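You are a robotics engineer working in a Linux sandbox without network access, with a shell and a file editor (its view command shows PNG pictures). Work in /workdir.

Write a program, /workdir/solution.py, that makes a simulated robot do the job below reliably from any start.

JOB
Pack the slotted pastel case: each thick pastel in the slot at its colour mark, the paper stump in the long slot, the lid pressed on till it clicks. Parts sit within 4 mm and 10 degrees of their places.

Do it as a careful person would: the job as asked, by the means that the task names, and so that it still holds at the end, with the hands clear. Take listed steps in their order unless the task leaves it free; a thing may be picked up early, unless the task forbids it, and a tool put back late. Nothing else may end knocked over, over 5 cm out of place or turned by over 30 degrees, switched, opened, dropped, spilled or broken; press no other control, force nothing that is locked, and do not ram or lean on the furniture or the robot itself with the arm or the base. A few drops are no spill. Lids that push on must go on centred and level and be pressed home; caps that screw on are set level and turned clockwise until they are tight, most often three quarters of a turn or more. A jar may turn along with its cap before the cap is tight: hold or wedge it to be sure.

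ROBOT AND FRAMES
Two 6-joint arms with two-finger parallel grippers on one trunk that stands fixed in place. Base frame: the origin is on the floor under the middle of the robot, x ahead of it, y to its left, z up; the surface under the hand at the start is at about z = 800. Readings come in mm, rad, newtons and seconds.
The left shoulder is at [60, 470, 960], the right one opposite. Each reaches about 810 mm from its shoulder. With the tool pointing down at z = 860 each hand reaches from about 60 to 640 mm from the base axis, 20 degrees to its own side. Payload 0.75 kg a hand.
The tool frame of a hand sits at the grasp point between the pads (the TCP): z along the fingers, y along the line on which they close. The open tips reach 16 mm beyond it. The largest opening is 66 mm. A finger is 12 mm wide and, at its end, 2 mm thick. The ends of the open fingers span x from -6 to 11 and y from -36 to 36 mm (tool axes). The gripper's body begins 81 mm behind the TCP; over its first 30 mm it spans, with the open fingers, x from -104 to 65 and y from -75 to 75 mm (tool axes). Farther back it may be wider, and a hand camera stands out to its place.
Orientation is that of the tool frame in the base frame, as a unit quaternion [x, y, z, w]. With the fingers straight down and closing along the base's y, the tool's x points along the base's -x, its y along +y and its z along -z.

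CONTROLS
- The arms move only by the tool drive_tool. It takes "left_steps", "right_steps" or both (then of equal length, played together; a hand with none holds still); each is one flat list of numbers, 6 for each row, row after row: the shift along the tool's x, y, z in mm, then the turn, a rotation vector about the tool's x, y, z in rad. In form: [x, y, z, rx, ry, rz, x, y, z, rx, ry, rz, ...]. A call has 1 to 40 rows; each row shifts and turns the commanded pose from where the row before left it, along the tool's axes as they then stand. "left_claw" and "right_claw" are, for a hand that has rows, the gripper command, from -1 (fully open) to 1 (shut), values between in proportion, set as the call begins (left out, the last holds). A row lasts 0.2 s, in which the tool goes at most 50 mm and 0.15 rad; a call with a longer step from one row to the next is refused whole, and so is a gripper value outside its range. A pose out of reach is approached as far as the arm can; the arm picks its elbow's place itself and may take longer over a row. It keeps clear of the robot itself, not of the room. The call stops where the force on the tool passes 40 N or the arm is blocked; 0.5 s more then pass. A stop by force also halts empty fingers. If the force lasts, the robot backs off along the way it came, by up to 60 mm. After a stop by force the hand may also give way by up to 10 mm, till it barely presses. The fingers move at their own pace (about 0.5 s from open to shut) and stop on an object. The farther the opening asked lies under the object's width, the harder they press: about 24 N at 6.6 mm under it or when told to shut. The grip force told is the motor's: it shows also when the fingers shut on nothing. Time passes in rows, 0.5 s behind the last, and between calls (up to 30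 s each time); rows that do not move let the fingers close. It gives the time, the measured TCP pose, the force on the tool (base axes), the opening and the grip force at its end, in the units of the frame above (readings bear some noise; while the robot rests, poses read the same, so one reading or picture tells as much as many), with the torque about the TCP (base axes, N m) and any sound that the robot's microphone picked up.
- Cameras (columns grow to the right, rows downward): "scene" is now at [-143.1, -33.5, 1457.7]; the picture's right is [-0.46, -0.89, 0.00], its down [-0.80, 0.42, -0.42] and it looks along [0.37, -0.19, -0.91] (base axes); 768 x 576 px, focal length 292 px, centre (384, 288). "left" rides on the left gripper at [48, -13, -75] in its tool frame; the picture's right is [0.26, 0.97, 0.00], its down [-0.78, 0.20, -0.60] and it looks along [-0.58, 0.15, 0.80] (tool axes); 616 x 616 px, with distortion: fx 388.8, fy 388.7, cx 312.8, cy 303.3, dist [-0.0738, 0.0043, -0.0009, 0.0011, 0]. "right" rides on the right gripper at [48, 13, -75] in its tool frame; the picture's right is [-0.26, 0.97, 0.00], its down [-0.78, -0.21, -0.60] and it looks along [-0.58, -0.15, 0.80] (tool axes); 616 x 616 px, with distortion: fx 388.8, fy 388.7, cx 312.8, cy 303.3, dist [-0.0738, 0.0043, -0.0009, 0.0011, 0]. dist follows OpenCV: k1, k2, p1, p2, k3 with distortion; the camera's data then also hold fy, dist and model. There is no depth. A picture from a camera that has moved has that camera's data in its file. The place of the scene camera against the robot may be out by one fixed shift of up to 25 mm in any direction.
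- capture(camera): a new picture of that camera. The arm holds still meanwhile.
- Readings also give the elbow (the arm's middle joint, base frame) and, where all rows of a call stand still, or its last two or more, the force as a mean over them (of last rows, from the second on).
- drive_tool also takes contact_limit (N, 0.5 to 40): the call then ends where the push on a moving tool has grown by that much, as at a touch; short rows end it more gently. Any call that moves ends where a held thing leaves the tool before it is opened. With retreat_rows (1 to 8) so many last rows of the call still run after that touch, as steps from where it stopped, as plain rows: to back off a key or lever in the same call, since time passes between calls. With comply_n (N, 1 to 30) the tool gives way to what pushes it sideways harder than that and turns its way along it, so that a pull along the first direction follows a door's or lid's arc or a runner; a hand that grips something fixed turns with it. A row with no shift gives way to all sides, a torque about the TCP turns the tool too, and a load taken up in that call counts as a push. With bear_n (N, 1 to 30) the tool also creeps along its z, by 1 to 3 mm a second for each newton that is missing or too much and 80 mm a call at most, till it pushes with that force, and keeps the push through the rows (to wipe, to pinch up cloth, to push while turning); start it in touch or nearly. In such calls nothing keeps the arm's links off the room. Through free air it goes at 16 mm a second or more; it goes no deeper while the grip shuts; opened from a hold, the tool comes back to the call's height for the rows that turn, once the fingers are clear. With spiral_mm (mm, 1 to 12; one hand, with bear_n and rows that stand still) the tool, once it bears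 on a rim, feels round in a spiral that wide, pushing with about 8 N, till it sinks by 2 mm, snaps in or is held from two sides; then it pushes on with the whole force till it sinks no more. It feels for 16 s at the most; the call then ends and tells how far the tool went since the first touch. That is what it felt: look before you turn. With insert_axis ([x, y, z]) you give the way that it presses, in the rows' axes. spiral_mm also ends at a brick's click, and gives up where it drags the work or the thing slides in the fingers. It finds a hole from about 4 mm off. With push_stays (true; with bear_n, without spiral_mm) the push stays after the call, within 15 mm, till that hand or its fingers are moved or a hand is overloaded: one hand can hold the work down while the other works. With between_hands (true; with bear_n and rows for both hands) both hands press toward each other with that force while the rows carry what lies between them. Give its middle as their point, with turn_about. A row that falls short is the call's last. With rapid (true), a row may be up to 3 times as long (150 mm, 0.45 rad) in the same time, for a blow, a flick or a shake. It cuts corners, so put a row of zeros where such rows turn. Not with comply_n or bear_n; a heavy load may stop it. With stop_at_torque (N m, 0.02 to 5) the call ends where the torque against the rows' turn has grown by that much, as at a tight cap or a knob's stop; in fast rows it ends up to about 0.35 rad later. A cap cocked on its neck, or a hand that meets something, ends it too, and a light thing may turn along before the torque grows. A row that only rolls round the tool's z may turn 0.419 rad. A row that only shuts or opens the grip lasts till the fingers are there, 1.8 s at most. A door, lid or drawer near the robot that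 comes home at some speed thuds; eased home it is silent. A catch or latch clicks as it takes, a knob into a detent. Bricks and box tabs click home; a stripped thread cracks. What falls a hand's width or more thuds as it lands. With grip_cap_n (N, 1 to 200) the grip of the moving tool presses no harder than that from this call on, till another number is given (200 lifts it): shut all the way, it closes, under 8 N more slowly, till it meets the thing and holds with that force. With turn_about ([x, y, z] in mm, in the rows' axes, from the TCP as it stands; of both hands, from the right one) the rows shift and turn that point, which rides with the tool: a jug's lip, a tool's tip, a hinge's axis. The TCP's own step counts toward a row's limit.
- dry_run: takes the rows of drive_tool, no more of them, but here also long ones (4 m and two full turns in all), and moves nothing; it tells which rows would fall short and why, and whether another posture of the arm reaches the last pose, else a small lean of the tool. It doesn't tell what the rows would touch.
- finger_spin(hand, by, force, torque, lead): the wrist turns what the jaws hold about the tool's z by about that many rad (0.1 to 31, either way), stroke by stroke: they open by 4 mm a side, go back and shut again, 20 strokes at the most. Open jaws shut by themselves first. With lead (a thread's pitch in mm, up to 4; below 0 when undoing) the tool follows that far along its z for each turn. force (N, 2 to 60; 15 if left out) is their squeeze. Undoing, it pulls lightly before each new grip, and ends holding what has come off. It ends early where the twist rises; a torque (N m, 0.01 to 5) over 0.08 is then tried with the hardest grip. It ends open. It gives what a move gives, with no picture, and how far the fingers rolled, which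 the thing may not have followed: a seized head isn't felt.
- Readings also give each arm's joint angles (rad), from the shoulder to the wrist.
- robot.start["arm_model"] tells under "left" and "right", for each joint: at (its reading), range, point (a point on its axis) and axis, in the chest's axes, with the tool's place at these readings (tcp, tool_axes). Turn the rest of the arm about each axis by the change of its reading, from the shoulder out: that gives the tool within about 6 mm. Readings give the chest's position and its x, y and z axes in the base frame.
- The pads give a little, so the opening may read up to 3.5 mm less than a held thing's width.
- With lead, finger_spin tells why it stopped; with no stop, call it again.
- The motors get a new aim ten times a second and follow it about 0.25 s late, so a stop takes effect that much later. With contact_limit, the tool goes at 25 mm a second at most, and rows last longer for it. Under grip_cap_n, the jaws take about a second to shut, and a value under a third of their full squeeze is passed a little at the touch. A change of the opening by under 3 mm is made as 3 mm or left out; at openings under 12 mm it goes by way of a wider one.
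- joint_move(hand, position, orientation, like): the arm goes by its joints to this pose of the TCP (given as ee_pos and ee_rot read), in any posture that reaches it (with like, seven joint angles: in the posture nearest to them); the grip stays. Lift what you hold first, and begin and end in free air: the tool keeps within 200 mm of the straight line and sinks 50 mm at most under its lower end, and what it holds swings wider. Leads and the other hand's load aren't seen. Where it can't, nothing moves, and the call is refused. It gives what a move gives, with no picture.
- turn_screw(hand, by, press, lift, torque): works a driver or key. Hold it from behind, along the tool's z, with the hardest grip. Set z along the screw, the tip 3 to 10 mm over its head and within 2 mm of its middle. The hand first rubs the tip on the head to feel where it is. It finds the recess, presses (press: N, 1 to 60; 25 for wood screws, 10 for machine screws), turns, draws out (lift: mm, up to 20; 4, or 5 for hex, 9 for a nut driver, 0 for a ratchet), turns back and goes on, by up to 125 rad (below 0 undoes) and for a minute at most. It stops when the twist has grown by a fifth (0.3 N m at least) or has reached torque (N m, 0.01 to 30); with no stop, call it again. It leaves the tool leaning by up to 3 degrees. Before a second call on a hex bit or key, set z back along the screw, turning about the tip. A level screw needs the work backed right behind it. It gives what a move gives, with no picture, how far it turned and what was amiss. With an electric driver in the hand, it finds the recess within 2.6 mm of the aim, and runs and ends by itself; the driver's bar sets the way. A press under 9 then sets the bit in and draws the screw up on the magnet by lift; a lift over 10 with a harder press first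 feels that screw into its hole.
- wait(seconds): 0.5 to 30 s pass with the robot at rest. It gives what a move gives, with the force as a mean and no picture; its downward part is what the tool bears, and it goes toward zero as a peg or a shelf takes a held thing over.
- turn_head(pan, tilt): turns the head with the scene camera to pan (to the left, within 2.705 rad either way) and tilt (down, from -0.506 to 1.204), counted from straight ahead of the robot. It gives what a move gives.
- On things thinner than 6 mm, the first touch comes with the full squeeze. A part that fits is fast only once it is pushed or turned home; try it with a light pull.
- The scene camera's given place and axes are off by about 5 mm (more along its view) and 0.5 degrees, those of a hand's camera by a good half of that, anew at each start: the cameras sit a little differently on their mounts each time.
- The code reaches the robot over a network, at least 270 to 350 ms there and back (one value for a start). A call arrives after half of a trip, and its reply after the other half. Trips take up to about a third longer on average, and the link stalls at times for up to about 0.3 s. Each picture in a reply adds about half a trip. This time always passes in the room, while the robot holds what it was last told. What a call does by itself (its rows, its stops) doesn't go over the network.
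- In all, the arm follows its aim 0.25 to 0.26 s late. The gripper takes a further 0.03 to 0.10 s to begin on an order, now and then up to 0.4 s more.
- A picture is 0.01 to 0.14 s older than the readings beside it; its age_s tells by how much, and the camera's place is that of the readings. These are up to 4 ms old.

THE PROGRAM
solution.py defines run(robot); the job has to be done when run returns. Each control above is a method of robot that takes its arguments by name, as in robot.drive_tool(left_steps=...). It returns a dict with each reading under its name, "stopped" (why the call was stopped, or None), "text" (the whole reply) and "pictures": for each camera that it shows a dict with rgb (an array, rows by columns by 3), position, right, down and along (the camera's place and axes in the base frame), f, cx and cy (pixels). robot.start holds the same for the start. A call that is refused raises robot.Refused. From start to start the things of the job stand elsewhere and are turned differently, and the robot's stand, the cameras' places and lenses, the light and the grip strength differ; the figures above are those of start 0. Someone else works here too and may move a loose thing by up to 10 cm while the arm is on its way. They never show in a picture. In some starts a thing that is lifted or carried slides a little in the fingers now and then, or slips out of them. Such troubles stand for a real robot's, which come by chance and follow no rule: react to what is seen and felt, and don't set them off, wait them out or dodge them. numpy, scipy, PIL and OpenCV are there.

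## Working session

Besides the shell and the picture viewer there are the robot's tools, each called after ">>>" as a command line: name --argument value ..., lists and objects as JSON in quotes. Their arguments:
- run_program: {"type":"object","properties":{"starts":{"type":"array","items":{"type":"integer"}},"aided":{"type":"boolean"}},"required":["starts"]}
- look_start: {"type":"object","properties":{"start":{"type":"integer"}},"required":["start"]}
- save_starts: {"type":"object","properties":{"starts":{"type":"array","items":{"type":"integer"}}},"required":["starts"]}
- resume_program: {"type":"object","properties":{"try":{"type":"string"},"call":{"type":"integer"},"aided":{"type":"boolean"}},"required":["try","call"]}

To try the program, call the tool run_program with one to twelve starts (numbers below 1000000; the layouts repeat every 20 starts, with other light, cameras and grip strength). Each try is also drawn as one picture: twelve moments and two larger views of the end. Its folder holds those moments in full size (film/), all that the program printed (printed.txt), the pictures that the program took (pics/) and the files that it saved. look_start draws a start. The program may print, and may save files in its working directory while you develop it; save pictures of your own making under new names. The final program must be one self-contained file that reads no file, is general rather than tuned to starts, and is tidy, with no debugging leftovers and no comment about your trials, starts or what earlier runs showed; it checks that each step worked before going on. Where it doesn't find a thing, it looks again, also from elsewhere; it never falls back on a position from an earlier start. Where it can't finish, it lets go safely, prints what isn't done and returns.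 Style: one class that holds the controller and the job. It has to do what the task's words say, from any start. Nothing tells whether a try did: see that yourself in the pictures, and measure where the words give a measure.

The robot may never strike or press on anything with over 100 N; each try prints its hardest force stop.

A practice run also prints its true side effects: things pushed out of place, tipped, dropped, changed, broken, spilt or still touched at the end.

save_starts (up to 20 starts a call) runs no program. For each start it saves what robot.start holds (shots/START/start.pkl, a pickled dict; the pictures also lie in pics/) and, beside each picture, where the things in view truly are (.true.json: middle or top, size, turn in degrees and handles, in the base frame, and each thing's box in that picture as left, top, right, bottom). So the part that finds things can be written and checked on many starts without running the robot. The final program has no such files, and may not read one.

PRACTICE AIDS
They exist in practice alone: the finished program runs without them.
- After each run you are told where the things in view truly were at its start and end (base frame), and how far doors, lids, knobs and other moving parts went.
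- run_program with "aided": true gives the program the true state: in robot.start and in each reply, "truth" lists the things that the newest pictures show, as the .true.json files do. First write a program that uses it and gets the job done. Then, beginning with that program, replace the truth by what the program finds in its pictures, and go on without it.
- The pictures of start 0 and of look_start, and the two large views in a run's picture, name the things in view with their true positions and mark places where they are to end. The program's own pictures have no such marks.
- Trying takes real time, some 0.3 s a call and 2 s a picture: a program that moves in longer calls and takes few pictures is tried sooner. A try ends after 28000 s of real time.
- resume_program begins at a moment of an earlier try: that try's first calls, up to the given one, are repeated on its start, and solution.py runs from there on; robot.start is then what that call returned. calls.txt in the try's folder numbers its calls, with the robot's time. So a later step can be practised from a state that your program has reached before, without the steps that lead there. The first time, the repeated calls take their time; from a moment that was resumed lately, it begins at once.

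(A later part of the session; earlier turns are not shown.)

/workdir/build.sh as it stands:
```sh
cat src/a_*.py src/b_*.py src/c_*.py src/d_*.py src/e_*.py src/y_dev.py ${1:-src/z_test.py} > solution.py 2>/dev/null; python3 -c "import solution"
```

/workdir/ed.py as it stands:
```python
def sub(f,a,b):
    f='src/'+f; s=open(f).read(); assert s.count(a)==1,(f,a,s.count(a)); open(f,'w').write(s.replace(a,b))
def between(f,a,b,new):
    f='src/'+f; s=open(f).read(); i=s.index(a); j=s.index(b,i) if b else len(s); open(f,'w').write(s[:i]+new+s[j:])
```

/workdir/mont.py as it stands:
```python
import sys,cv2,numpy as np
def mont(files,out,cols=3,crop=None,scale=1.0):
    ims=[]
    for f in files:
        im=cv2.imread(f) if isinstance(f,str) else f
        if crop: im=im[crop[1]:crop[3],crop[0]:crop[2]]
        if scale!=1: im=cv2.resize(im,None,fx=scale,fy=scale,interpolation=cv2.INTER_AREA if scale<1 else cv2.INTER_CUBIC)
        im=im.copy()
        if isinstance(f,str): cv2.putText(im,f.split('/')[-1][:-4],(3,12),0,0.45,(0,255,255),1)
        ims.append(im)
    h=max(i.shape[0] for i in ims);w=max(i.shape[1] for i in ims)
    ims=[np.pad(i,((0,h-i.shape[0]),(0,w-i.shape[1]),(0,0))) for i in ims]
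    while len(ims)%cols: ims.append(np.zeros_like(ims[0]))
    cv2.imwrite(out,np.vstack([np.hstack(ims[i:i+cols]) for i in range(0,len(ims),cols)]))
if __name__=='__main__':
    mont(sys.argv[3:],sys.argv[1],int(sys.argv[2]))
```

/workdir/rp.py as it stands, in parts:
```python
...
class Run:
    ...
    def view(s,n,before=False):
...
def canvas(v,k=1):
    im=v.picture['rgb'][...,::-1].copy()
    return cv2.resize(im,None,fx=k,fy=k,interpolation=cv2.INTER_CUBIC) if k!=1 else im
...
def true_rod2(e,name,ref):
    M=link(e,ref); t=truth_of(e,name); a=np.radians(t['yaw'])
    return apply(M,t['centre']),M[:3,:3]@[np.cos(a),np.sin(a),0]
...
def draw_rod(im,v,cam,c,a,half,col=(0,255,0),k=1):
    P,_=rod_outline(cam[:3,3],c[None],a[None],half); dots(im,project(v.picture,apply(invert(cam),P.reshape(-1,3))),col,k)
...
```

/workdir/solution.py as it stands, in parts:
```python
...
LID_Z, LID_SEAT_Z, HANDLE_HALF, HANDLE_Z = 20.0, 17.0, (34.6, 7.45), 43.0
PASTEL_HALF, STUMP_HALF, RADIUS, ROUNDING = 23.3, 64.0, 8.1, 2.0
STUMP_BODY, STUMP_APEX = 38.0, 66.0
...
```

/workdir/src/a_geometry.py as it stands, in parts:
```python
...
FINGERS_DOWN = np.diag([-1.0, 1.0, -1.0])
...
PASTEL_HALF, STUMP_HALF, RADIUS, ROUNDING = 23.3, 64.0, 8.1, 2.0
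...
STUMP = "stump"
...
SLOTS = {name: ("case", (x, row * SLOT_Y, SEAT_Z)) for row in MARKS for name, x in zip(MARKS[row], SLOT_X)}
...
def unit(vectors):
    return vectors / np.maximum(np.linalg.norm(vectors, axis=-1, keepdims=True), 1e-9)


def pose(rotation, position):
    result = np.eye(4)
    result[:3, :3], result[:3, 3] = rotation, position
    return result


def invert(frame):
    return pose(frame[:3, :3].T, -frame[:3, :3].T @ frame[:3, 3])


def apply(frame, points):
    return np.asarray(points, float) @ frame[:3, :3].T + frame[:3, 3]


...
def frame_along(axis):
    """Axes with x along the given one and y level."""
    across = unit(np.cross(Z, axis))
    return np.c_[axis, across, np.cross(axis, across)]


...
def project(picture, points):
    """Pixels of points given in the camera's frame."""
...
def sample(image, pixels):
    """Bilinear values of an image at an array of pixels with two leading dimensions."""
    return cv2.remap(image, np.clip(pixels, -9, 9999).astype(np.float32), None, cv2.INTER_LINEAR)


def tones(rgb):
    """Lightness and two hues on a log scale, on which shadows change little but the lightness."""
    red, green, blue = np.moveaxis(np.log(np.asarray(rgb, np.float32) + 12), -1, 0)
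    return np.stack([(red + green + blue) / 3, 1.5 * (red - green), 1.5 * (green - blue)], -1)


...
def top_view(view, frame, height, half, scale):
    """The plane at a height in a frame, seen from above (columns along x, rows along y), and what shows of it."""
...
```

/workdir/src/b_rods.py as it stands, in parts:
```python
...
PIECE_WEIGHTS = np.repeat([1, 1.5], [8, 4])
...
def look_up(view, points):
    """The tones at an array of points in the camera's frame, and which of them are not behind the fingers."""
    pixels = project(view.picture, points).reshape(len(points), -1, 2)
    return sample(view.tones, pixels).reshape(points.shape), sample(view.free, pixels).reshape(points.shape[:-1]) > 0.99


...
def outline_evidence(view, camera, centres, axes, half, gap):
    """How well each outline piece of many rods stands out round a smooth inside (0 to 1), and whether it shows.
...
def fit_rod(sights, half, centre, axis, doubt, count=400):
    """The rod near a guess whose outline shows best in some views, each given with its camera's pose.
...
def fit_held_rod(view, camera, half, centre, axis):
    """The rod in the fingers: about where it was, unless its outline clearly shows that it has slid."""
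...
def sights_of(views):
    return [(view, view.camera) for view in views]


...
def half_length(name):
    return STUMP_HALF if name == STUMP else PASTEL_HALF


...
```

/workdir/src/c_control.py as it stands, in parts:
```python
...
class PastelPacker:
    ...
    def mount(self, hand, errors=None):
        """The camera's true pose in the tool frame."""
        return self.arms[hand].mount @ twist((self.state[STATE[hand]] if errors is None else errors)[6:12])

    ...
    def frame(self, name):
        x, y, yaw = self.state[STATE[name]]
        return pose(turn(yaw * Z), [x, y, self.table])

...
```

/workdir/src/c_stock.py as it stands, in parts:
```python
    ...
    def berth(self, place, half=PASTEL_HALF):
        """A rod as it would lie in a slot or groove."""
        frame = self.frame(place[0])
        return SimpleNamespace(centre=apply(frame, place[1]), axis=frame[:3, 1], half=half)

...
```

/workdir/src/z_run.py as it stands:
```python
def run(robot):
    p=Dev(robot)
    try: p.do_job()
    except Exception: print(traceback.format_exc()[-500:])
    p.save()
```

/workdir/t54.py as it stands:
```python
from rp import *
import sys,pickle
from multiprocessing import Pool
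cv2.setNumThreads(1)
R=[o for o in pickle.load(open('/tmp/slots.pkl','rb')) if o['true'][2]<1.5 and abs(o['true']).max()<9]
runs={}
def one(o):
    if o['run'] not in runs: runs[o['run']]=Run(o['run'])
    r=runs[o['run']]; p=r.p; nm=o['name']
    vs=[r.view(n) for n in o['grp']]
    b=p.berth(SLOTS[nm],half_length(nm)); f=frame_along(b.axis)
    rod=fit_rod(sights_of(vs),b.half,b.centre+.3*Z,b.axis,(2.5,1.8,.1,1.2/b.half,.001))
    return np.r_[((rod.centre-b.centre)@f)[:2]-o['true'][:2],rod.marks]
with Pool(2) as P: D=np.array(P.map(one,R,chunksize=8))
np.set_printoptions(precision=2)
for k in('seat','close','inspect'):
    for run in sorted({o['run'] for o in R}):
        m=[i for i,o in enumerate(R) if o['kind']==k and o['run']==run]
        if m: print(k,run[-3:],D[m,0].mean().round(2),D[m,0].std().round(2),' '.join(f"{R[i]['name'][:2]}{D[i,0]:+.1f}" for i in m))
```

View /tmp/m.png

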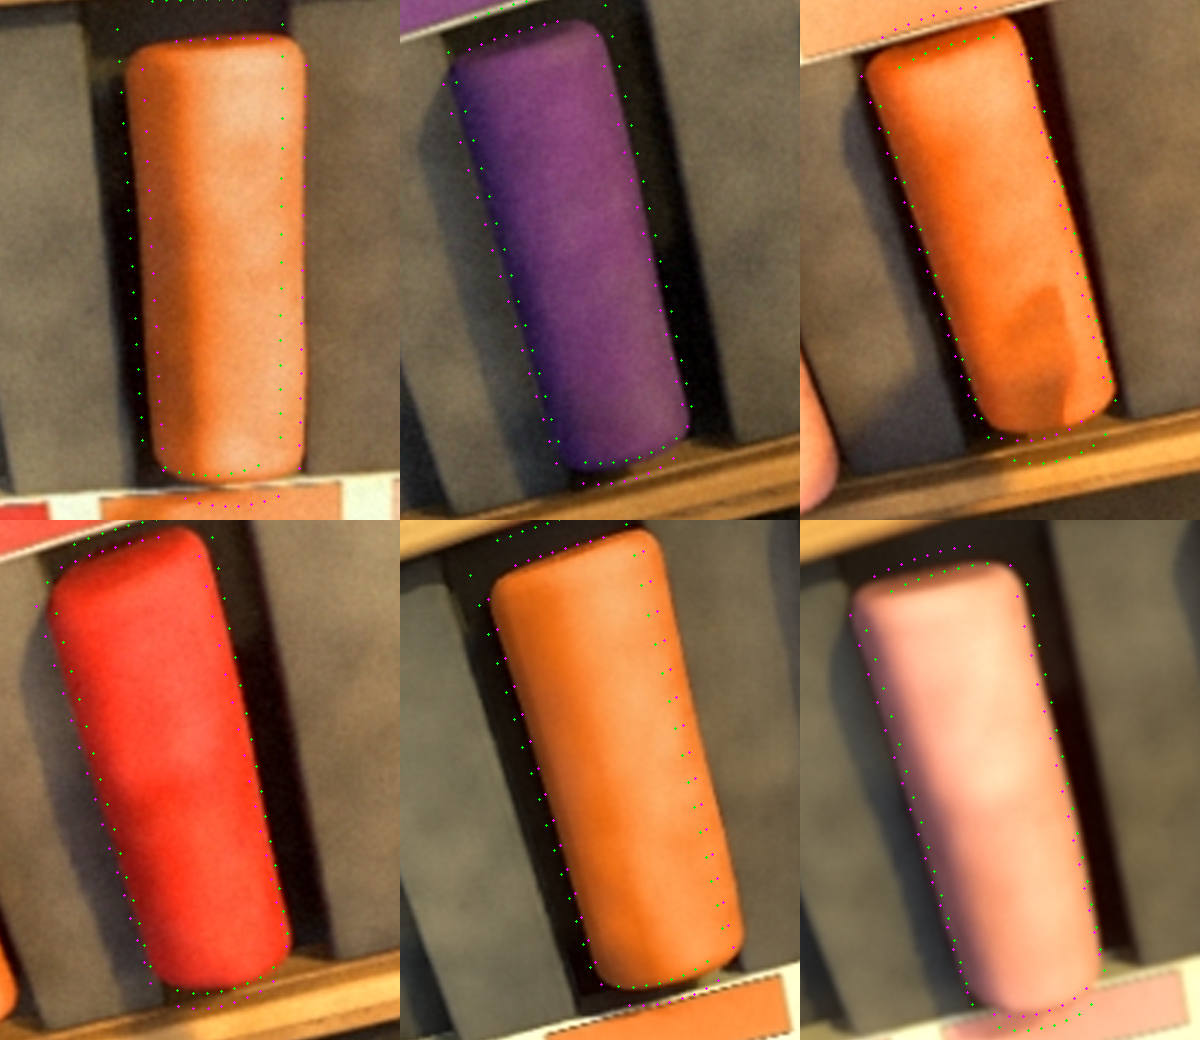

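```bash
cd /workdir && cat > t56.py <<'E'
from rp import *
import sys,pickle
R=[o for o in pickle.load(open('/tmp/slots.pkl','rb')) if o['true'][2]<1.5 and abs(o['true']).max()<9 and o['name'] in('teal','blue','purple','yellow','pink','orange','red','brown')]
runs={}; D=[]
for o in R:
    if o['run'] not in runs: runs[o['run']]=Run(o['run'])
    r=runs[o['run']]; nm=o['name']
    for n in o['grp']:
        v=r.view(n); c,a=true_rod2(r.e[o['grp'][-1]],nm,'case'); c[2]=r.p.table+17.2
        eye=v.camera[:3,3]; a=a*np.sign(a@(c-eye))
        s=np.arange(-36,36.1,.2); side=unit(np.cross(a,c-eye))
        P=c+s[:,None,None]*a+np.array([-2,-1,0,1,2])[:,None]*side
        t,sh=look_up(v,apply(invert(v.camera),P))
        if not sh.all(): continue
        rgb=sample(v.rgb,project(v.picture,apply(invert(v.camera),P))).mean(1); t=t.mean(1)
        h=t[abs(s)<12,1:].mean(0); d=np.linalg.norm(t[:,1:]-h,axis=1)/np.linalg.norm(h-np.array(np.median(v.tones[::8,::8,1:],(0,1))))
        mid=len(s)//2; out=[]
        for sg in(-1,1):
            k=np.flatnonzero(d[mid::sg]>.5); out.append(s[mid+sg*k[0]] if len(k) else np.nan)
        ang=[np.arctan2((c+e*23*a-eye)@a,np.linalg.norm(np.cross(c-eye,a))) for e in(-1,1)]
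        D.append((nm,o['kind'],*out,*ang))
pickle.dump(D,open('/tmp/ends.pkl','wb'))
for nm in('teal','blue','purple','yellow','pink','orange','red','brown'):
  for kind in('seat','close','inspect'):
    A=np.array([d[2:] for d in D if d[0]==nm and d[1]==kind]); 
    if not len(A): continue
    A=A[np.isfinite(A).all(1)]
    m=np.c_[[(23.3-2)+(8.1-2)*abs(np.tan(A[:,2+i]))+2/np.cos(A[:,2+i]) for i in(0,1)]].T
    print(nm,kind,len(A),'ang',np.degrees(np.median(A[:,2:],0)),'near,far excess',np.median(abs(A[:,:2])-m,0),'len',np.percentile((abs(A[:,:2])-m).sum(1),[20,50,80]))
E
OMP_NUM_THREADS=1 timeout 550 python3 t56.py
```

```text
teal seat 3 ang [ 8.3 26.6] near,far excess [-1.4  0.2] len [-1.7 -1.4 -1.2]
teal close 9 ang [ 6.5 22.4] near,far excess [-0.8  0.3] len [-1.  -0.5  0.1]
teal inspect 10 ang [ 8.1 21.1] near,far excess [-1.3 -0.4] len [-2.6 -1.6  0.2]
blue seat 3 ang [ 7.6 26.2] near,far excess [-1.1 -0.9] len [-2.  -2.  -1.5]
blue close 3 ang [ 7.5 23.4] near,far excess [-0.5 -1. ] len [-1.7 -1.5 -1.2]
blue inspect 1 ang [24.5 34.7] near,far excess [-2.7 -0.6] len [-3.2 -3.2 -3.2]
purple seat 4 ang [ 4.  23.3] near,far excess [-0.4 -1.5] len [-2.1 -1.9 -1.6]
purple close 9 ang [ 5.6 21.9] near,far excess [-0.8 -1.4] len [-2.7 -2.4 -1.6]
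purple inspect 11 ang [ 3.  15.9] near,far excess [-0.5 -1.3] len [-3.2 -1.6 -1.1]
yellow seat 2 ang [ 5.7 24.5] near,far excess [-3.1 -7.1] len [-13.  -10.2  -7.5]
yellow close 3 ang [ 6.9 22.7] near,far excess [-2.8 -7. ] len [-12.   -9.5  -5.8]
yellow inspect 3 ang [ 0.9 14.7] near,far excess [-1.8 -4.1] len [-12.9 -12.4  -8.5]
pink seat 3 ang [ 3.2 21.8] near,far excess [-1.3 -8.8] len [-16.8 -10.2 -10. ]
pink close 9 ang [ 6.9 23. ] near,far excess [ -1.9 -10.4] len [-40.  -12.3  -2.8]
pink inspect 6 ang [ 1.1 14.5] near,far excess [-1.1 -2.3] len [-17.7  -9.1  -2.5]
orange seat 5 ang [ 3.8 23. ] near,far excess [-0.9 -2.7] len [-12.3  -3.5  -0.9]
orange close 9 ang [ 7.9 23.5] near,far excess [-1.5 -2. ] len [-9.5 -3.5 -0.8]
orange inspect 2 ang [ 2.1 14.9] near,far excess [ 0.2 -2.8] len [-3.2 -2.6 -2. ]
red seat 5 ang [ 5.7 24.3] near,far excess [ 0.1 -1.4] len [-1.6 -1.1  0.4]
red close 9 ang [ 8.2 23.9] near,far excess [ 0.  -1.4] len [-2.  -1.4 -1. ]
red inspect 9 ang [ 0.  12.6] near,far excess [-0.  -1.1] len [-3.2 -0.7  0.2]
brown seat 2 ang [ 3.1 22.2] near,far excess [-0.6  5.6] len [4.9 5.  5.1]
brown inspect 3 ang [-2.2 11.6] near,far excess [-0.3  0.2] len [-0.7  0.4  3.9]
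```

```bash
cd /workdir && cp solution.py /tmp/sol_keep.py && for cfg in "22.5 2.0" "23.0 3.5" "22.6 3.0"; do set -- $cfg; sed -e "s/= 23.3, 64.0, 8.1, 2.0/= $1, 64.0, 8.1, $2/" /tmp/sol_keep.py > solution.py; echo "== $cfg"; OMP_NUM_THREADS=1 timeout 550 python3 t54.py | cut -c1-130; done; cp /tmp/sol_keep.py solution.py
```

```text
== 22.5 2.0
seat 120 -0.04 0.96 wh+1.1 gr+0.9 te-1.1 bl+0.5 pu-0.2 bl-0.9 cr+0.7 pi-0.6 or-1.7 re+0.9
seat 124 -0.25 0.95 wh+1.3 gr+0.8 te-0.5 bl+1.1 pu-1.3 bl+0.7 cr-0.1 ye-0.7 pi-0.6 or-1.4 re-1.6 br-0.7
seat 125 -0.34 1.07 wh-0.1 gr+0.0 te+1.4 bl+0.6 pu-1.1 bl-0.4 cr-1.7 ye+1.3 pi+0.8 or-1.5 re-1.3 br-0.7 st-1.7
seat 134 -0.87 1.78 wh-1.9 gr-1.2 te-1.4 pu-1.2 bl-3.1 pi-0.7 or-2.6 re+1.3 st+2.9
seat 137 0.26 1.06 wh+0.6 gr-0.0 te+1.0 pu+0.5 bl+0.5 ye+1.9 pi-0.1 or-1.9 re+1.1 st-1.0
close 120 -0.47 1.03 wh+0.3 gr+0.6 te+0.4 bl-0.1 pu-1.9 bl-0.9 cr-2.0 pi-0.8 or-1.4 re+1.1
close 134 -0.55 1.41 wh-2.1 gr-1.0 te-1.1 pu-1.4 bl-0.3 pi-1.2 or-1.7 re+2.0 st+1.9
close 137 -0.4 0.92 wh+0.6 gr+0.3 te-0.8 pu+0.6 bl-0.5 ye+0.7 pi-0.4 or-2.0 re-1.8 st-0.7
inspect 120 -0.68 0.97 wh-0.6 gr-0.3 te-1.2 bl+0.1 pu-1.1 bl+0.3 cr-2.3 pi-0.9 or-1.8 re+1.1
inspect 124 -0.32 0.98 wh+0.9 gr+1.0 te+1.2 bl+0.4 pu-1.5 bl-0.5 cr+0.1 ye-1.1 pi-0.5 or-1.4 re-1.6 br-0.8
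inspect 125 -0.16 0.96 wh+0.1 gr-0.3 te+1.5 bl+0.8 pu+0.8 bl-0.2 cr-1.1 ye+1.0 pi+0.2 or-1.8 re-1.4 br-0.7 st-0.9
inspect 134 0.62 0.85 wh-0.1 gr+0.2 te-0.7 pu+0.1 bl+0.7 pi+0.3 or+1.4 re+1.6 st+2.1
inspect 137 -0.41 1.01 wh+0.6 gr+0.4 te-0.1 pu+0.5 bl-0.6 ye+0.7 pi-0.2 or-2.2 re-2.1 st-0.9
== 23.0 3.5
seat 120 -0.27 1.54 wh+1.1 gr+1.2 te-0.0 bl+0.2 pu-1.9 bl-0.9 cr+0.8 pi-0.5 or-3.9 re+1.1
seat 124 -0.14 0.86 wh+1.2 gr+0.8 te-0.4 bl+1.1 pu-1.3 bl+0.1 cr+0.1 ye-1.1 pi-0.1 or+0.1 re-1.5 br-0.6
seat 125 -0.29 1.19 wh+0.4 gr-1.3 te+1.7 bl+0.7 pu-1.0 bl-0.3 cr-2.0 ye+1.4 pi+1.2 or-0.9 re-1.3 br-0.7 st-1.7
seat 134 -0.8 1.76 wh-2.3 gr-1.2 te-0.7 pu-1.5 bl-3.1 pi-0.7 or-2.0 re+1.4 st+2.9
seat 137 0.23 1.22 wh+0.9 gr+0.2 te+1.9 pu-1.4 bl+0.4 ye+1.9 pi-0.1 or-1.6 re+1.2 st-1.0
close 120 -0.49 1.15 wh+0.5 gr+0.6 te+0.6 bl-0.3 pu-2.0 bl-0.6 cr-2.1 pi-1.5 or-1.4 re+1.3
close 134 -0.67 1.48 wh-2.3 gr-0.7 te-1.3 pu-1.7 bl-0.6 pi-1.4 or-2.0 re+2.0 st+1.9
close 137 -0.35 1.09 wh+0.5 gr+0.5 te-0.5 pu+0.7 bl-1.7 ye+1.5 pi-0.3 or-1.9 re-1.6 st-0.7
inspect 120 -0.86 0.9 wh-0.5 gr-0.3 te-1.3 bl+0.2 pu-1.5 bl+0.3 cr-2.1 pi+0.3 or-1.7 re-1.9
inspect 124 -0.35 1.09 wh+0.9 gr+1.1 te+1.3 bl+0.6 pu-1.1 bl-0.5 cr-0.2 ye-2.3 pi-0.3 or-1.4 re-1.4 br-0.9
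inspect 125 -0.12 0.95 wh+0.9 gr-0.7 te+1.6 bl+0.7 pu+1.2 bl-0.2 cr-1.0 ye-0.5 pi+0.5 or-1.5 re-1.2 br-0.7 st-0.9
inspect 134 0.57 0.84 wh+0.0 gr+0.4 te-0.7 pu+0.3 bl+0.1 pi-0.0 or+1.2 re+1.7 st+2.1
inspect 137 -0.23 0.97 wh+0.5 gr+0.8 te-0.3 pu+0.8 bl-0.4 ye-1.3 pi-0.4 or-2.1 re+1.0 st-0.9
== 22.6 3.0
seat 120 0.06 1.05 wh+1.2 gr+1.0 te-1.0 bl+0.9 pu+0.0 bl-0.9 cr+1.0 pi-0.6 or-1.9 re+1.0
seat 124 -0.23 0.82 wh+0.8 gr+0.6 te-0.3 bl+0.9 pu-1.2 bl+0.7 cr+0.1 ye-0.8 pi-0.3 or-1.1 re-1.6 br-0.5
seat 125 -0.25 1.1 wh+0.0 gr+0.1 te+1.5 bl+0.8 pu-0.9 bl-0.5 cr-1.9 ye+1.4 pi+1.0 or-0.9 re-1.3 br-1.0 st-1.7
seat 134 -0.76 1.71 wh-0.7 gr-1.3 te-1.5 pu-1.3 bl-3.1 pi-0.8 or-2.2 re+1.3 st+2.9
seat 137 0.34 1.09 wh+1.0 gr-0.0 te+1.2 pu+0.6 bl+0.4 ye+2.0 pi-0.0 or-1.9 re+1.1 st-1.0
close 120 -0.46 1.09 wh+0.2 gr+0.7 te+0.2 bl-0.2 pu-1.9 bl-0.6 cr-2.0 pi-0.3 or-2.0 re+1.2
close 134 -0.53 1.36 wh-0.6 gr-1.5 te-1.3 pu-1.5 bl-0.5 pi-1.3 or-1.8 re+1.9 st+1.9
close 137 -0.3 1.02 wh+0.4 gr+0.3 te-0.7 pu+0.6 bl-0.5 ye+1.5 pi-0.3 or-2.0 re-1.7 st-0.7
inspect 120 -0.56 1.04 wh-0.7 gr-0.4 te-1.0 bl+0.2 pu-1.2 bl+0.7 cr-2.4 pi-0.0 or-1.9 re+1.1
inspect 124 -0.3 0.95 wh+0.7 gr+1.1 te+1.3 bl+0.3 pu-1.5 bl-0.6 cr+0.1 ye-0.8 pi-0.5 or-1.4 re-1.6 br-0.7
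inspect 125 -0.12 0.97 wh+0.2 gr-0.2 te+1.5 bl+0.9 pu+0.9 bl-0.2 cr-1.2 ye+1.0 pi+0.2 or-1.8 re-1.4 br-0.6 st-0.9
inspect 134 0.46 0.83 wh-0.1 gr+0.2 te-0.7 pu+0.2 bl-0.2 pi+0.1 or+1.2 re+1.3 st+2.1
inspect 137 -0.11 0.86 wh+0.5 gr+0.3 te+0.0 pu+0.5 bl-0.7 ye+0.8 pi-0.1 or-2.2 re+0.6 st-0.9
```

```bash
cd /workdir && cat > t57.py <<'E'
from rp import *
r=Run('012_start125'); acc=0; w=0
for e in r.log:
    if 'case' in e['fits'] and e['n']<34 and e['hand']=='right':
        v=r.view(e['n']); im,seen=top_view(v,r.p.frame('case'),16.0,(140,78),.25)
        if seen.mean()>.6: acc=acc+np.log(im+10)*seen[...,None]; w=w+seen[...,None]
im=np.exp(acc/np.maximum(w,1))-10
g=im.mean(2); xs=np.arange(-140,140.1,.25); ys=np.arange(-78,78.1,.25)
def edges(p,c,th):
    d=np.gradient(cv2.GaussianBlur(p[None],(0,0),1.5)[0]); return [round(float(c[i]),2)*1 for i in range(1,len(d)-1) if abs(d[i])>th and abs(d[i])>=abs(d[i-1]) and abs(d[i])>abs(d[i+1])]
for y in(-40,40): print(y,edges(g[abs(ys-y)<15].mean(0),xs,2))
for x in(-72,0,36,108): print(x,edges(g[:,abs(xs-x)<6].mean(1),ys,2))
cv2.imwrite('/tmp/m.png',np.clip(255*(im/255)**.6,0,255)[...,::-1].astype(np.uint8))
E
python3 t57.py
```

```text
-40 [-137.0, -135.25, -130.5, -125.0, -118.25, -107.75, -103.5, -97.5, -82.25, -73.25, -68.75, -61.5, -46.5, -38.75, -34.0, -25.75, -10.5, -3.0, 0.75, 10.25, 25.5, 32.0, 46.25, 61.5, 67.0, 82.25, 98.5, 103.25, 116.75, 128.0, 129.75, 133.25, 136.75]
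40 [-136.75, -130.25, -125.0, -118.25, -112.75, -108.0, -97.25, -82.0, -73.25, -68.5, -61.5, -46.25, -39.0, -34.25, -25.75, -10.5, -4.75, 10.25, 25.5, 32.0, 46.25, 61.75, 82.25, 98.5, 103.25, 116.75, 126.5, 128.0, 129.75, 131.25, 133.25, 135.5, 137.0]
-72 [-75.5, -68.0, -66.25, -16.5, -14.25, -12.5, -4.75, -3.25, 0.75, 2.25, 3.5, 6.0, 14.25, 64.0, 65.75, 68.25, 70.25, 71.75, 75.25]
0 [-75.5, -67.75, -66.25, -60.75, -16.75, -14.25, -12.75, -5.25, -4.0, -2.25, -0.5, 0.75, 2.0, 6.0, 13.0, 14.5, 65.25, 67.0, 68.5, 70.25, 75.25]
36 [-75.5, -67.75, -66.5, -60.75, -57.25, -16.75, -14.25, -13.0, -5.5, -4.25, -2.75, -1.75, -1.0, 0.25, 2.0, 5.0, 6.25, 13.0, 14.5, 18.75, 65.25, 67.0, 68.5, 70.5, 72.0, 75.25]
108 [-77.5, -75.5, -68.25, -66.25, -57.25, 71.0, 75.0]/workdir/t57.py:13: RuntimeWarning: invalid value encountered in power
  cv2.imwrite('/tmp/m.png',np.clip(255*(im/255)**.6,0,255)[...,::-1].astype(np.uint8))
/workdir/t57.py:13: RuntimeWarning: invalid value encountered in cast
  cv2.imwrite('/tmp/m.png',np.clip(255*(im/255)**.6,0,255)[...,::-1].astype(np.uint8))
```

View /tmp/m.png

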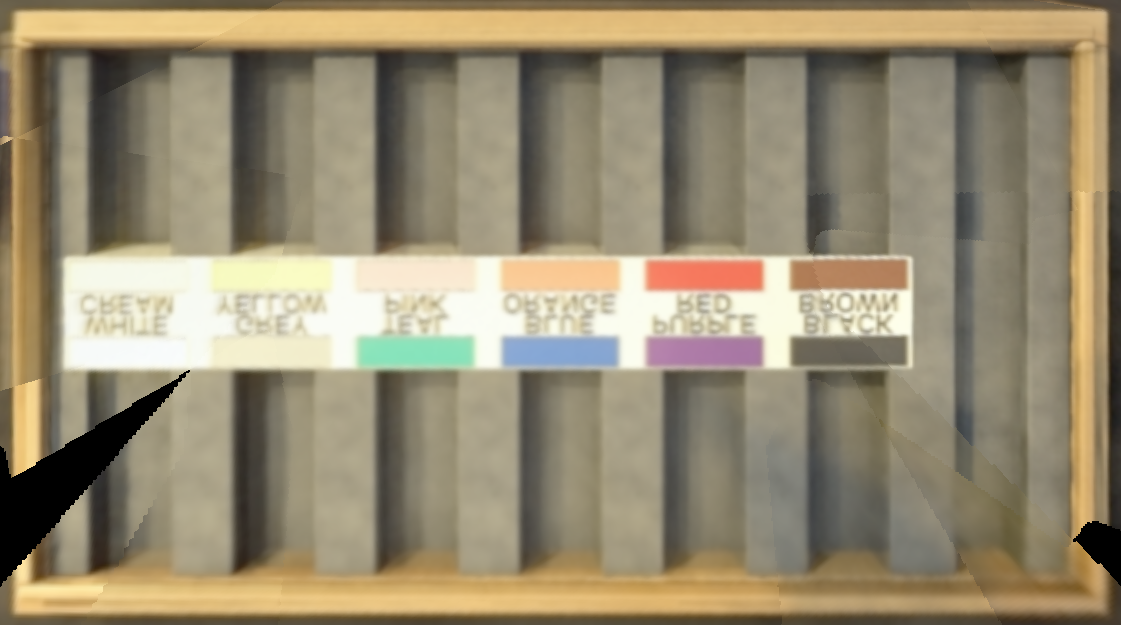

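```bash
cd /workdir && cat > t58.py <<'E'
from rp import *
import sys
ims=[]
for name in sys.argv[1:]:
    r=Run(name); L=r.log; p=r.p
    es=[e for e in L if e['tag'] and e['tag'][0] in('grip','seat') and e['tag'][1]=='stump'][-3:]
    for e in es:
        v=r.view(e['n']); h=e['hand']; im=canvas(v); gr=e['grips'][h]
        c,a=true_rod2(e,'stump','case'); draw_rod(im,v,v.camera,c,a,STUMP_HALF,(255,0,255))
        if gr:
            s=fit_held_rod(v,pose(FINGERS_DOWN,0)@p.mount(h),STUMP_HALF,FINGERS_DOWN@gr['centre'],FINGERS_DOWN@gr['axis'])
            draw_rod(im,v,pose(FINGERS_DOWN,0)@p.mount(h),s.centre,s.axis,STUMP_HALF,(0,255,0))
        ims.append(im[:,100:520])
cv2.imwrite('/tmp/m.png',np.vstack([np.hstack(ims[j:j+3]) for j in range(0,len(ims),3)]))
E
python3 t58.py 012_start124 012_start125
```

```text
(no output)
```

View /tmp/m.png

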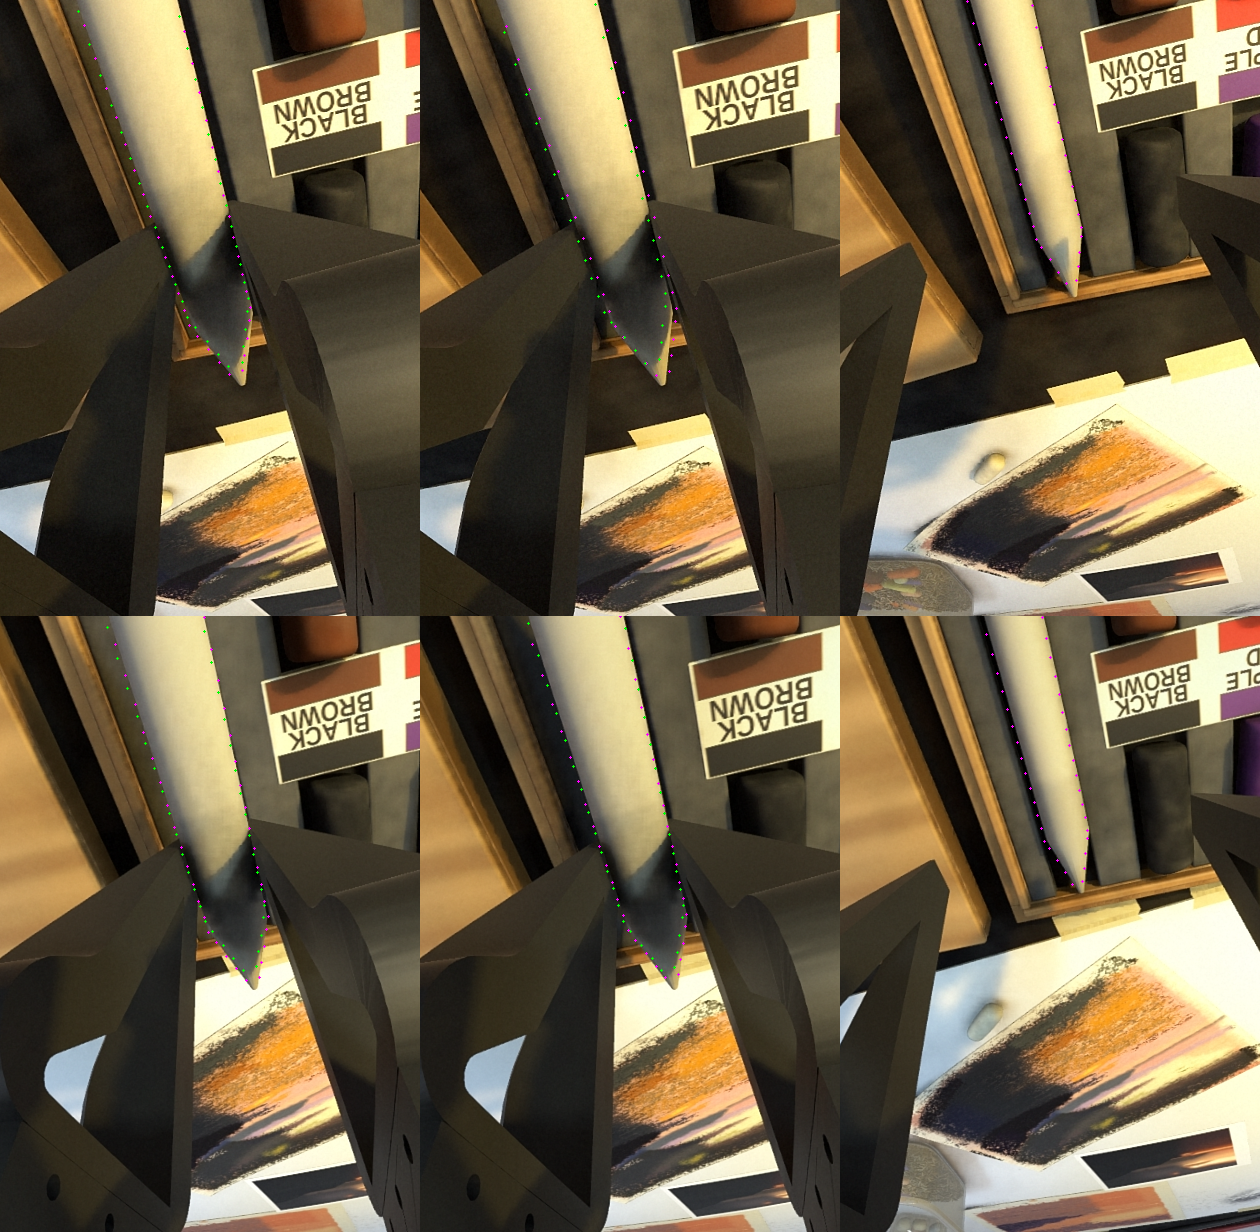

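```bash
cd /workdir && python3 - <<'E'
from ed import *
sub('a_geometry.py','= 23.3, 64.0, 8.1, 2.0','= 22.6, 64.0, 8.1, 2.5')
E
./build.sh src/z_run.py && cat > t59.py <<'E'
from rp import *
import sys,pickle
from multiprocessing import Pool
cv2.setNumThreads(1)
R=[o for o in pickle.load(open('/tmp/slots.pkl','rb')) if abs(o['true']).max()<15]
runs={}
def one(o):
    if o['run'] not in runs: runs[o['run']]=Run(o['run'])
    r=runs[o['run']]; p=r.p; nm=o['name']
    vs=[r.view(n) for n in o['grp']]
    b=p.berth(SLOTS[nm],half_length(nm)); f=frame_along(b.axis); out=[]
    for al in (0,-6,6):
        up=(.4 if nm==STUMP else .8)*al
        rod=fit_rod(sights_of(vs),b.half,b.centre+al*b.axis+abs(up)*Z,unit(b.axis+up/b.half*Z),(2,1.5,.5+(al!=0),1/b.half,(.3+(al!=0))/b.half),300)
        ev=sum(np.where(sh,e_,.4)[0]@PIECE_WEIGHTS for e_,sh in [outline_evidence(v,v.camera,rod.centre[None],rod.axis[None],b.half,.7) for v in vs])/len(vs)
        out.append(np.r_[(rod.centre-b.centre)@f,rod.half*(rod.axis@f)[1:],rod.likeness,ev])
    return np.array(out)
with Pool(2) as P: D=np.array(P.map(one,R,chunksize=8))
pickle.dump((R,D),open('/tmp/hyp.pkl','wb'))
np.set_printoptions(precision=2)
for k in('seat','close','inspect'):
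  for seated in(1,0):
    m=[i for i,o in enumerate(R) if o['kind']==k and (o['true'][2]<1.5)==seated]
    g=D[m,1:,5].max(1)-D[m,0,5]; h=D[m,1:,6].max(1)-D[m,0,6]
    print(k,seated,len(m),'lik gain',np.sort(g)[::-1][:10],'ev gain',np.sort(h)[::-1][:10].round(1))
E
OMP_NUM_THREADS=1 timeout 570 python3 t59.py
```

```text
seat 1 54 lik gain [0.06 0.04 0.03 0.03 0.02 0.02 0.02 0.02 0.02 0.02] ev gain [1.3 0.8 0.8 0.7 0.7 0.7 0.6 0.6 0.6 0.6]
seat 0 11 lik gain [0.14 0.1  0.08 0.07 0.06 0.05 0.05 0.04 0.04 0.02] ev gain [3.1 1.9 1.5 1.5 1.2 1.2 1.  1.  0.8 0.6]
close 1 29 lik gain [0.05 0.04 0.03 0.02 0.02 0.02 0.01 0.01 0.01 0.01] ev gain [0.7 0.5 0.3 0.2 0.2 0.2 0.2 0.1 0.1 0.1]
close 0 10 lik gain [0.17 0.12 0.11 0.08 0.08 0.07 0.07 0.05 0.05 0.04] ev gain [2.9 2.1 1.9 1.6 1.4 1.2 1.1 1.  1.  0.8]
inspect 1 54 lik gain [0.04 0.03 0.03 0.02 0.02 0.02 0.02 0.01 0.01 0.01] ev gain [0.3 0.2 0.2 0.2 0.2 0.2 0.1 0.1 0.1 0.1]
inspect 0 11 lik gain [0.15 0.1  0.1  0.1  0.1  0.05 0.04 0.02 0.02 0.01] ev gain [1.3 1.2 1.2 0.7 0.6 0.6 0.4 0.2 0.2 0.1]
```

```bash
cd /workdir && python3 - <<'E'
import pickle,numpy as np
np.set_printoptions(precision=1,suppress=True,linewidth=200)
R,D=pickle.load(open('/tmp/hyp.pkl','rb'))
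for k in('seat','close','inspect'):
  for seated in(1,0):
    m=[i for i,o in enumerate(R) if o['kind']==k and (o['true'][2]<1.5)==seated]
    rows=[]
    for i in m:
        j=np.argmax(D[i,:,6]+[.15,0,0]); d=D[i,j]
        rows.append((abs(d[0]),f"{R[i]['name'][:2]}{d[0]:+.1f}/{d[2]+abs(d[4]):.0f}({R[i]['true'][0]:+.0f})"))
    rows.sort(reverse=bool(seated)); print(k,seated,*[r[1] for r in rows[:11]])
E
```

```text
seat 1 bl-5.5/10(-0) bl+4.6/13(+2) bl-4.6/8(-1) gr-4.5/10(-3) or+4.4/8(+3) gr-4.3/7(-3) br+4.0/12(+3) te-3.7/9(-2) bl-3.6/10(-1) gr-3.5/9(-2) cr-3.4/11(-2)
seat 0 cr-3.8/10(+7) bl+3.8/11(-5) ye+3.9/10(-4) st+5.0/4(+5) bl+5.7/10(+6) br-6.6/8(-6) st+6.8/5(+7) cr+7.0/9(+8) br+8.6/9(+6) ye-8.6/10(-7) br-10.0/9(-10)
close 1 cr-3.7/0(-2) wh-3.7/1(-2) re-3.6/1(-2) or+3.2/7(+3) gr-2.6/1(-3) bl-2.6/6(-0) te-2.5/5(-2) re+2.4/1(+0) wh+2.3/1(+2) pu-2.1/1(-0) pu-2.1/0(-3)
close 0 ye-5.4/11(-4) bl+5.7/11(+6) cr+6.1/10(+7) bl-6.4/8(-5) cr+6.8/8(+8) br-6.8/10(-6) st+7.7/6(+7) br+8.5/7(+6) ye-9.1/13(-7) br-10.3/11(-10)
inspect 1 cr-4.1/0(-2) or+3.3/0(+2) br+2.9/6(+3) pi-2.9/0(-2) te-2.9/0(-2) wh+2.6/0(+2) wh+2.6/0(+2) wh-2.5/-0(-3) br+2.5/7(+3) gr-2.5/0(-3) bl-2.4/0(-3)
inspect 0 st+4.3/4(+5) bl-5.1/7(-6) ye-5.2/10(-4) cr+5.3/0(+7) bl+5.5/11(+6) cr+5.6/0(+7) br-6.9/10(-6) st+7.1/5(+7) br+8.3/7(+6) ye-9.3/9(-7) br-10.2/10(-10)
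```

```bash
cd /workdir && python3 - <<'E'
import pickle,numpy as np
np.set_printoptions(precision=1,suppress=True,linewidth=200)
R,D=pickle.load(open('/tmp/hyp.pkl','rb'))
for k in('seat','close','inspect'):
  for seated in(1,0):
    m=[i for i,o in enumerate(R) if o['kind']==k and (o['true'][2]<1.5)==seated]
    rows=[]
    for i in m:
        j=np.argmax(D[i,:,5]+[.005,0,0]); d=D[i,j]
        rows.append((abs(d[0]),f"{R[i]['name'][:2]}{d[0]:+.1f}({R[i]['true'][0]:+.0f})"))
    rows.sort(reverse=bool(seated)); print(k,seated,*[r[1] for r in rows[:12]])
  m=[i for i,o in enumerate(R) if o['kind']==k and (o['true'][2]<1.5)]
  B=np.array([D[i,np.argmax(D[i,:,5]+[.005,0,0])] for i in m]); print('   max across, slant',abs(B[:,[1,3]]).max(0),'min lik',np.sort(B[:,5])[:4].round(2).tolist())
E
```

```text
seat 1 bl-5.5(-0) bl+4.6(+2) bl-4.6(-1) or+4.4(+3) gr-4.3(-3) br+4.0(+3) te-3.7(-2) bl-3.6(-1) cr-3.4(-2) bl-2.9(-0) gr-2.9(-3) pu-2.9(-2)
seat 0 cr-3.8(+7) bl+3.8(-5) ye+3.9(-4) st+5.0(+5) bl+5.7(+6) br-6.6(-6) st+6.8(+7) cr+7.0(+8) br+8.6(+6) ye-8.6(-7) br-10.0(-10)
   max across, slant [2.9 1.3] min lik [0.35, 0.37, 0.38, 0.39]
close 1 cr-3.7(-2) wh-3.7(-2) re-3.6(-2) st-3.5(-3) or+3.2(+3) gr-2.6(-3) bl-2.6(-0) te-2.5(-2) re+2.4(+0) wh+2.3(+2) pu-2.1(-0) pu-2.1(-3)
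close 0 ye-5.4(-4) bl+5.7(+6) cr+6.1(+7) bl-6.4(-5) cr+6.8(+8) br-6.8(-6) st+7.7(+7) br+8.5(+6) ye-9.1(-7) br-10.3(-10)
   max across, slant [3.  2.4] min lik [0.4, 0.41, 0.41, 0.42]
inspect 1 gr-4.4(-3) wh-4.3(-3) cr-4.1(-2) gr-4.0(-3) or+3.6(+2) ye-3.1(-1) br+2.9(+3) pi-2.9(-2) te-2.9(-2) wh+2.6(+2) br+2.5(+3) bl-2.4(-0)
inspect 0 st+2.8(+5) bl-5.1(-6) ye-5.2(-4) bl+5.5(+6) cr+5.8(+7) cr+6.9(+7) br-6.9(-6) st+7.1(+7) br+8.3(+6) ye-9.3(-7) br-10.2(-10)
   max across, slant [3.3 3. ] min lik [0.41, 0.42, 0.43, 0.43]
```

```bash
cd /workdir && grep -H -E "left the tool|slipped" runs/*/printed.txt | grep -v "^.*Setback: the .* arm was stopped" | cut -c6-110; for f in runs/0{09,10,11,12}*/events.txt; do echo -n "$(basename $(dirname $f)):$(grep -c transfer $f)/$(grep -c slid $f) "; done; echo; grep -n "left the tool" runs/012_start122/calls.txt | cut -c1-300; head -c 600 runs/012_start122/calls.txt
```

```text
007_start25/printed.txt:purple l-12/0:1 r+12/0:0 (pic44 no board) (pic46 no case)    !! 322.9 stopped in 
011_start105/printed.txt:!! 74 stopped in row 1 (right hand): the held thing left the tool; the commanded
012_start122/printed.txt:!! 42 stopped in row 6 (right hand): the held thing left the tool; the commanded
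012_start134/printed.txt:!! 119 stopped in row 2 (left hand): the held thing left the tool; the commanded
:/ 010_start100:16/0 011_start102:15/5 011_start104:14/1 011_start105:10/0 011_start106:14/1 011_start111:13/1 011_start112:17/1 011_start114:13/0 011_start117:13/3 012_start120:13/0 012_start122:0/0 012_start124:13/3 012_start125:13/0 012_start131:0/0 012_start132:0/0 012_start134:13/2 012_start137:13/1 
1 2.7 s drive_tool
2 5.7 s drive_tool
3 6.0 s capture
4 8.6 s drive_tool
5 8.8 s capture
6 9.5 s capture
7 13.6 s drive_tool
8 13.9 s capture
9 17.3 s drive_tool
10 17.6 s capture
11 21.2 s drive_tool
12 21.5 s capture
13 24.5 s drive_tool
14 24.8 s capture
15 25.3 s capture
16 28.6 s drive_tool
17 28.9 s capture
18 31.7 s drive_tool
19 32.0 s capture
20 35.0 s drive_tool
21 35.3 s capture
22 35.9 s capture
23 38.3 s drive_tool
24 38.6 s capture
25 41.7 s drive_tool
26 42.0 s capture
27 45.6 s drive_tool
28 45.9 s capture
29 49.5 s drive_tool
30 49.8 s capture
31 52.2 s drive_tool
32 52.5 s cabasename: extra operand ‘runs/009_start50’
Try 'basename --help' for more information.
grep: runs/009*/events.txt: No such file or directory
grep: runs/009*/events.txt: No such file or directory
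```

```bash
cd /workdir && grep -H -E "Setback|!!|Not done|packed" runs/01[01]*/printed.txt | cut -c6-150; grep -h -E "slid" runs/01[012]*/events.txt | tr '\n' ';' | cut -c1-900; echo; grep -B3 -A3 -E "^\[7[2-4] " runs/011_start105/events.txt | cut -c1-160 | head -12;  grep -E "^\[1(1[7-9]|2[0-9]) " runs/012_start134/events.txt | cut -c1-160
```

```text
010_start100/printed.txt:Setback: the right hand missed the cream rod.
010_start100/printed.txt:Setback: not all rods are in their slots.
010_start100/printed.txt:Setback: not all rods are in their slots.
010_start100/printed.txt:Setback: the white rod is not where it was.
010_start100/printed.txt:Setback: the case is not under the lid.
010_start100/printed.txt:Not done: the lid is not on; not in their slots: none.
011_start102/printed.txt:Setback: the right hand missed the black rod.
011_start102/printed.txt:Setback: the right hand missed the black rod.
011_start102/printed.txt:The case is packed and shut.
011_start104/printed.txt:Setback: the white rod does not seem to lie in its slot.
011_start104/printed.txt:Setback: the left hand missed the black rod.
011_start104/printed.txt:The case is packed and shut.
011_start105/printed.txt:!! 74 stopped in row 1 (right hand): the held thing left the tool; the commanded pose is now the measured one
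011_start105/printed.txt:Setback: the right hand missed the black rod.
011_start105/printed.txt:Setback: the black rod is not where it was.
011_start105/printed.txt:Setback: the right hand missed the black rod.
011_start105/printed.txt:Setback: the right hand missed the black rod.
011_start105/printed.txt:Setback: the right hand missed the black rod.
011_start105/printed.txt:Not done: the lid is not on; not in their slots: black, cream, yellow, pink, orange, red, brown, stump.
011_start106/printed.txt:Setback: the left hand missed the grey rod.
011_start106/printed.txt:Setback: the black rod does not seem to lie in its slot.
011_start106/printed.txt:The case is packed and shut.
011_start111/printed.txt:Setback: the lid does not show as it should in the fingers.
011_start111/printed.txt:Setback: the lid does not show as it should in the fingers.
011_start111/printed.txt:Setback: the lid does not show as it should in the fingers.
011_start111/printed.txt:Setback: the lid does not show as it should in the fingers.
011_start111/printed.txt:Setback: the lid does not show as it should in the fingers.
011_start111/printed.txt:Not done: the lid is not on; not in their slots: none.
011_start112/printed.txt:Setback: the left hand missed the black rod.
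011_start112/printed.txt:Setback: the black rod is not where it was.
011_start112/printed.txt:Setback: the black rod is not where it was.
011_start112/printed.txt:Setback: the black rod is not where it was.
011_start112/printed.txt:Setback: the lid does not show as it should in the fingers.
011_start112/printed.txt:Not done: the lid is not on; not in their slots: none.
011_start114/printed.txt:Setback: the lid does not show as it should in the fingers.
011_start114/printed.txt:Setback: the lid does not show as it should in the fingers.
011_start114/printed.txt:Setback: the lid is not where it was.
011_start114/printed.txt:Setback: the lid does not show as it should in the fingers.
011_start114/printed.txt:Setback: the lid is not where it was.
011_start114/printed.txt:Not done: the lid is not on; not in their slots: none.
011_start117/printed.txt:Setback: the lid does not show as it should in the fingers.
011_start117/printed.txt:Setback: the lid does not show as it should in the fingers.
011_start117/printed.txt:Setback: the lid does not show as it should in the fingers.
011_start117/printed.txt:Setback: the lid does not show as it should in the fingers.
011_start117/printed.txt:Setback: the lid does not show as it should in the fingers.
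011_start117/printed.txt:Not done: the lid is not on; not in their slots: none.
[150 t712] slid right [ 6.6 -0.  -0.1] 2;[151 t714] slid right [ 7.7  0.2 -0.3] -2;[152 t717] slid right [-14.6   0.1   0.4] 0;[153 t720] slid right [ 3.4 -0.2  0.5] 0;[190 t1025] slid left [-2.9 -0.2  0.7] 7;[91 t546] slid right [ 4.  -0.6  0.3] -1;[121 t752] slid left [-3.5 -0.2  1.2] 7;[83 t617] slid left [ 0.  -0.2  1.4] 7;[195 t1083] slid left [-2.2 -0.1  0.7] 7;[33 t135] slid left [-3.4  0.1  0.5] 0;[55 t310] slid right [-3.1 -0.5 -0.1] 0;[87 t550] slid left [-3.4  0.3  1.8] 3;[47 t272] slid right [3.6 0.2 1.9] 2;[87 t661] slid left [ 6.2  0.3 -0.6] 5;[88 t666] slid left [-11.3  -0.5   1.9] 2;[35 t165] slid right [ 3.7  0.4 -0.3] 2;[96 t566] slid left [-4.  -0.4  1. ] 4;[59 t328] slid right [3.  0.2 0.2] 0;

[57 t327] transfer blue case
[63 t361] transfer purple case
[64 t368] aim purple 4
[72 t434] transfer black case
[73 t439] moved board [-1.9  4.3 -0.2] 26 26
[74 t457] fingers right 0 0.0
[74 t457] recover 30.2 0.0
[86 t504] close views left [304.  -25.3 806.6]
[89 t538] examine black [304.  -25.3 806.6] 0.28 -> 0.27 [16. 15. 53. 58.] [-135.    8.   -5. -120.]
[96 t562] stock 13 [('black', 0.52, 2.7)] 5
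[117 t714] off yellow (-9, 0, 0) (np.True_, np.True_) (np.True_, np.False_)
[117 t714] transfer pink case lr lift 4.8 4.7 pitch 28 0
[117 t714] by ends pink lr lift 4.8 4.7 pitch 28 0
```

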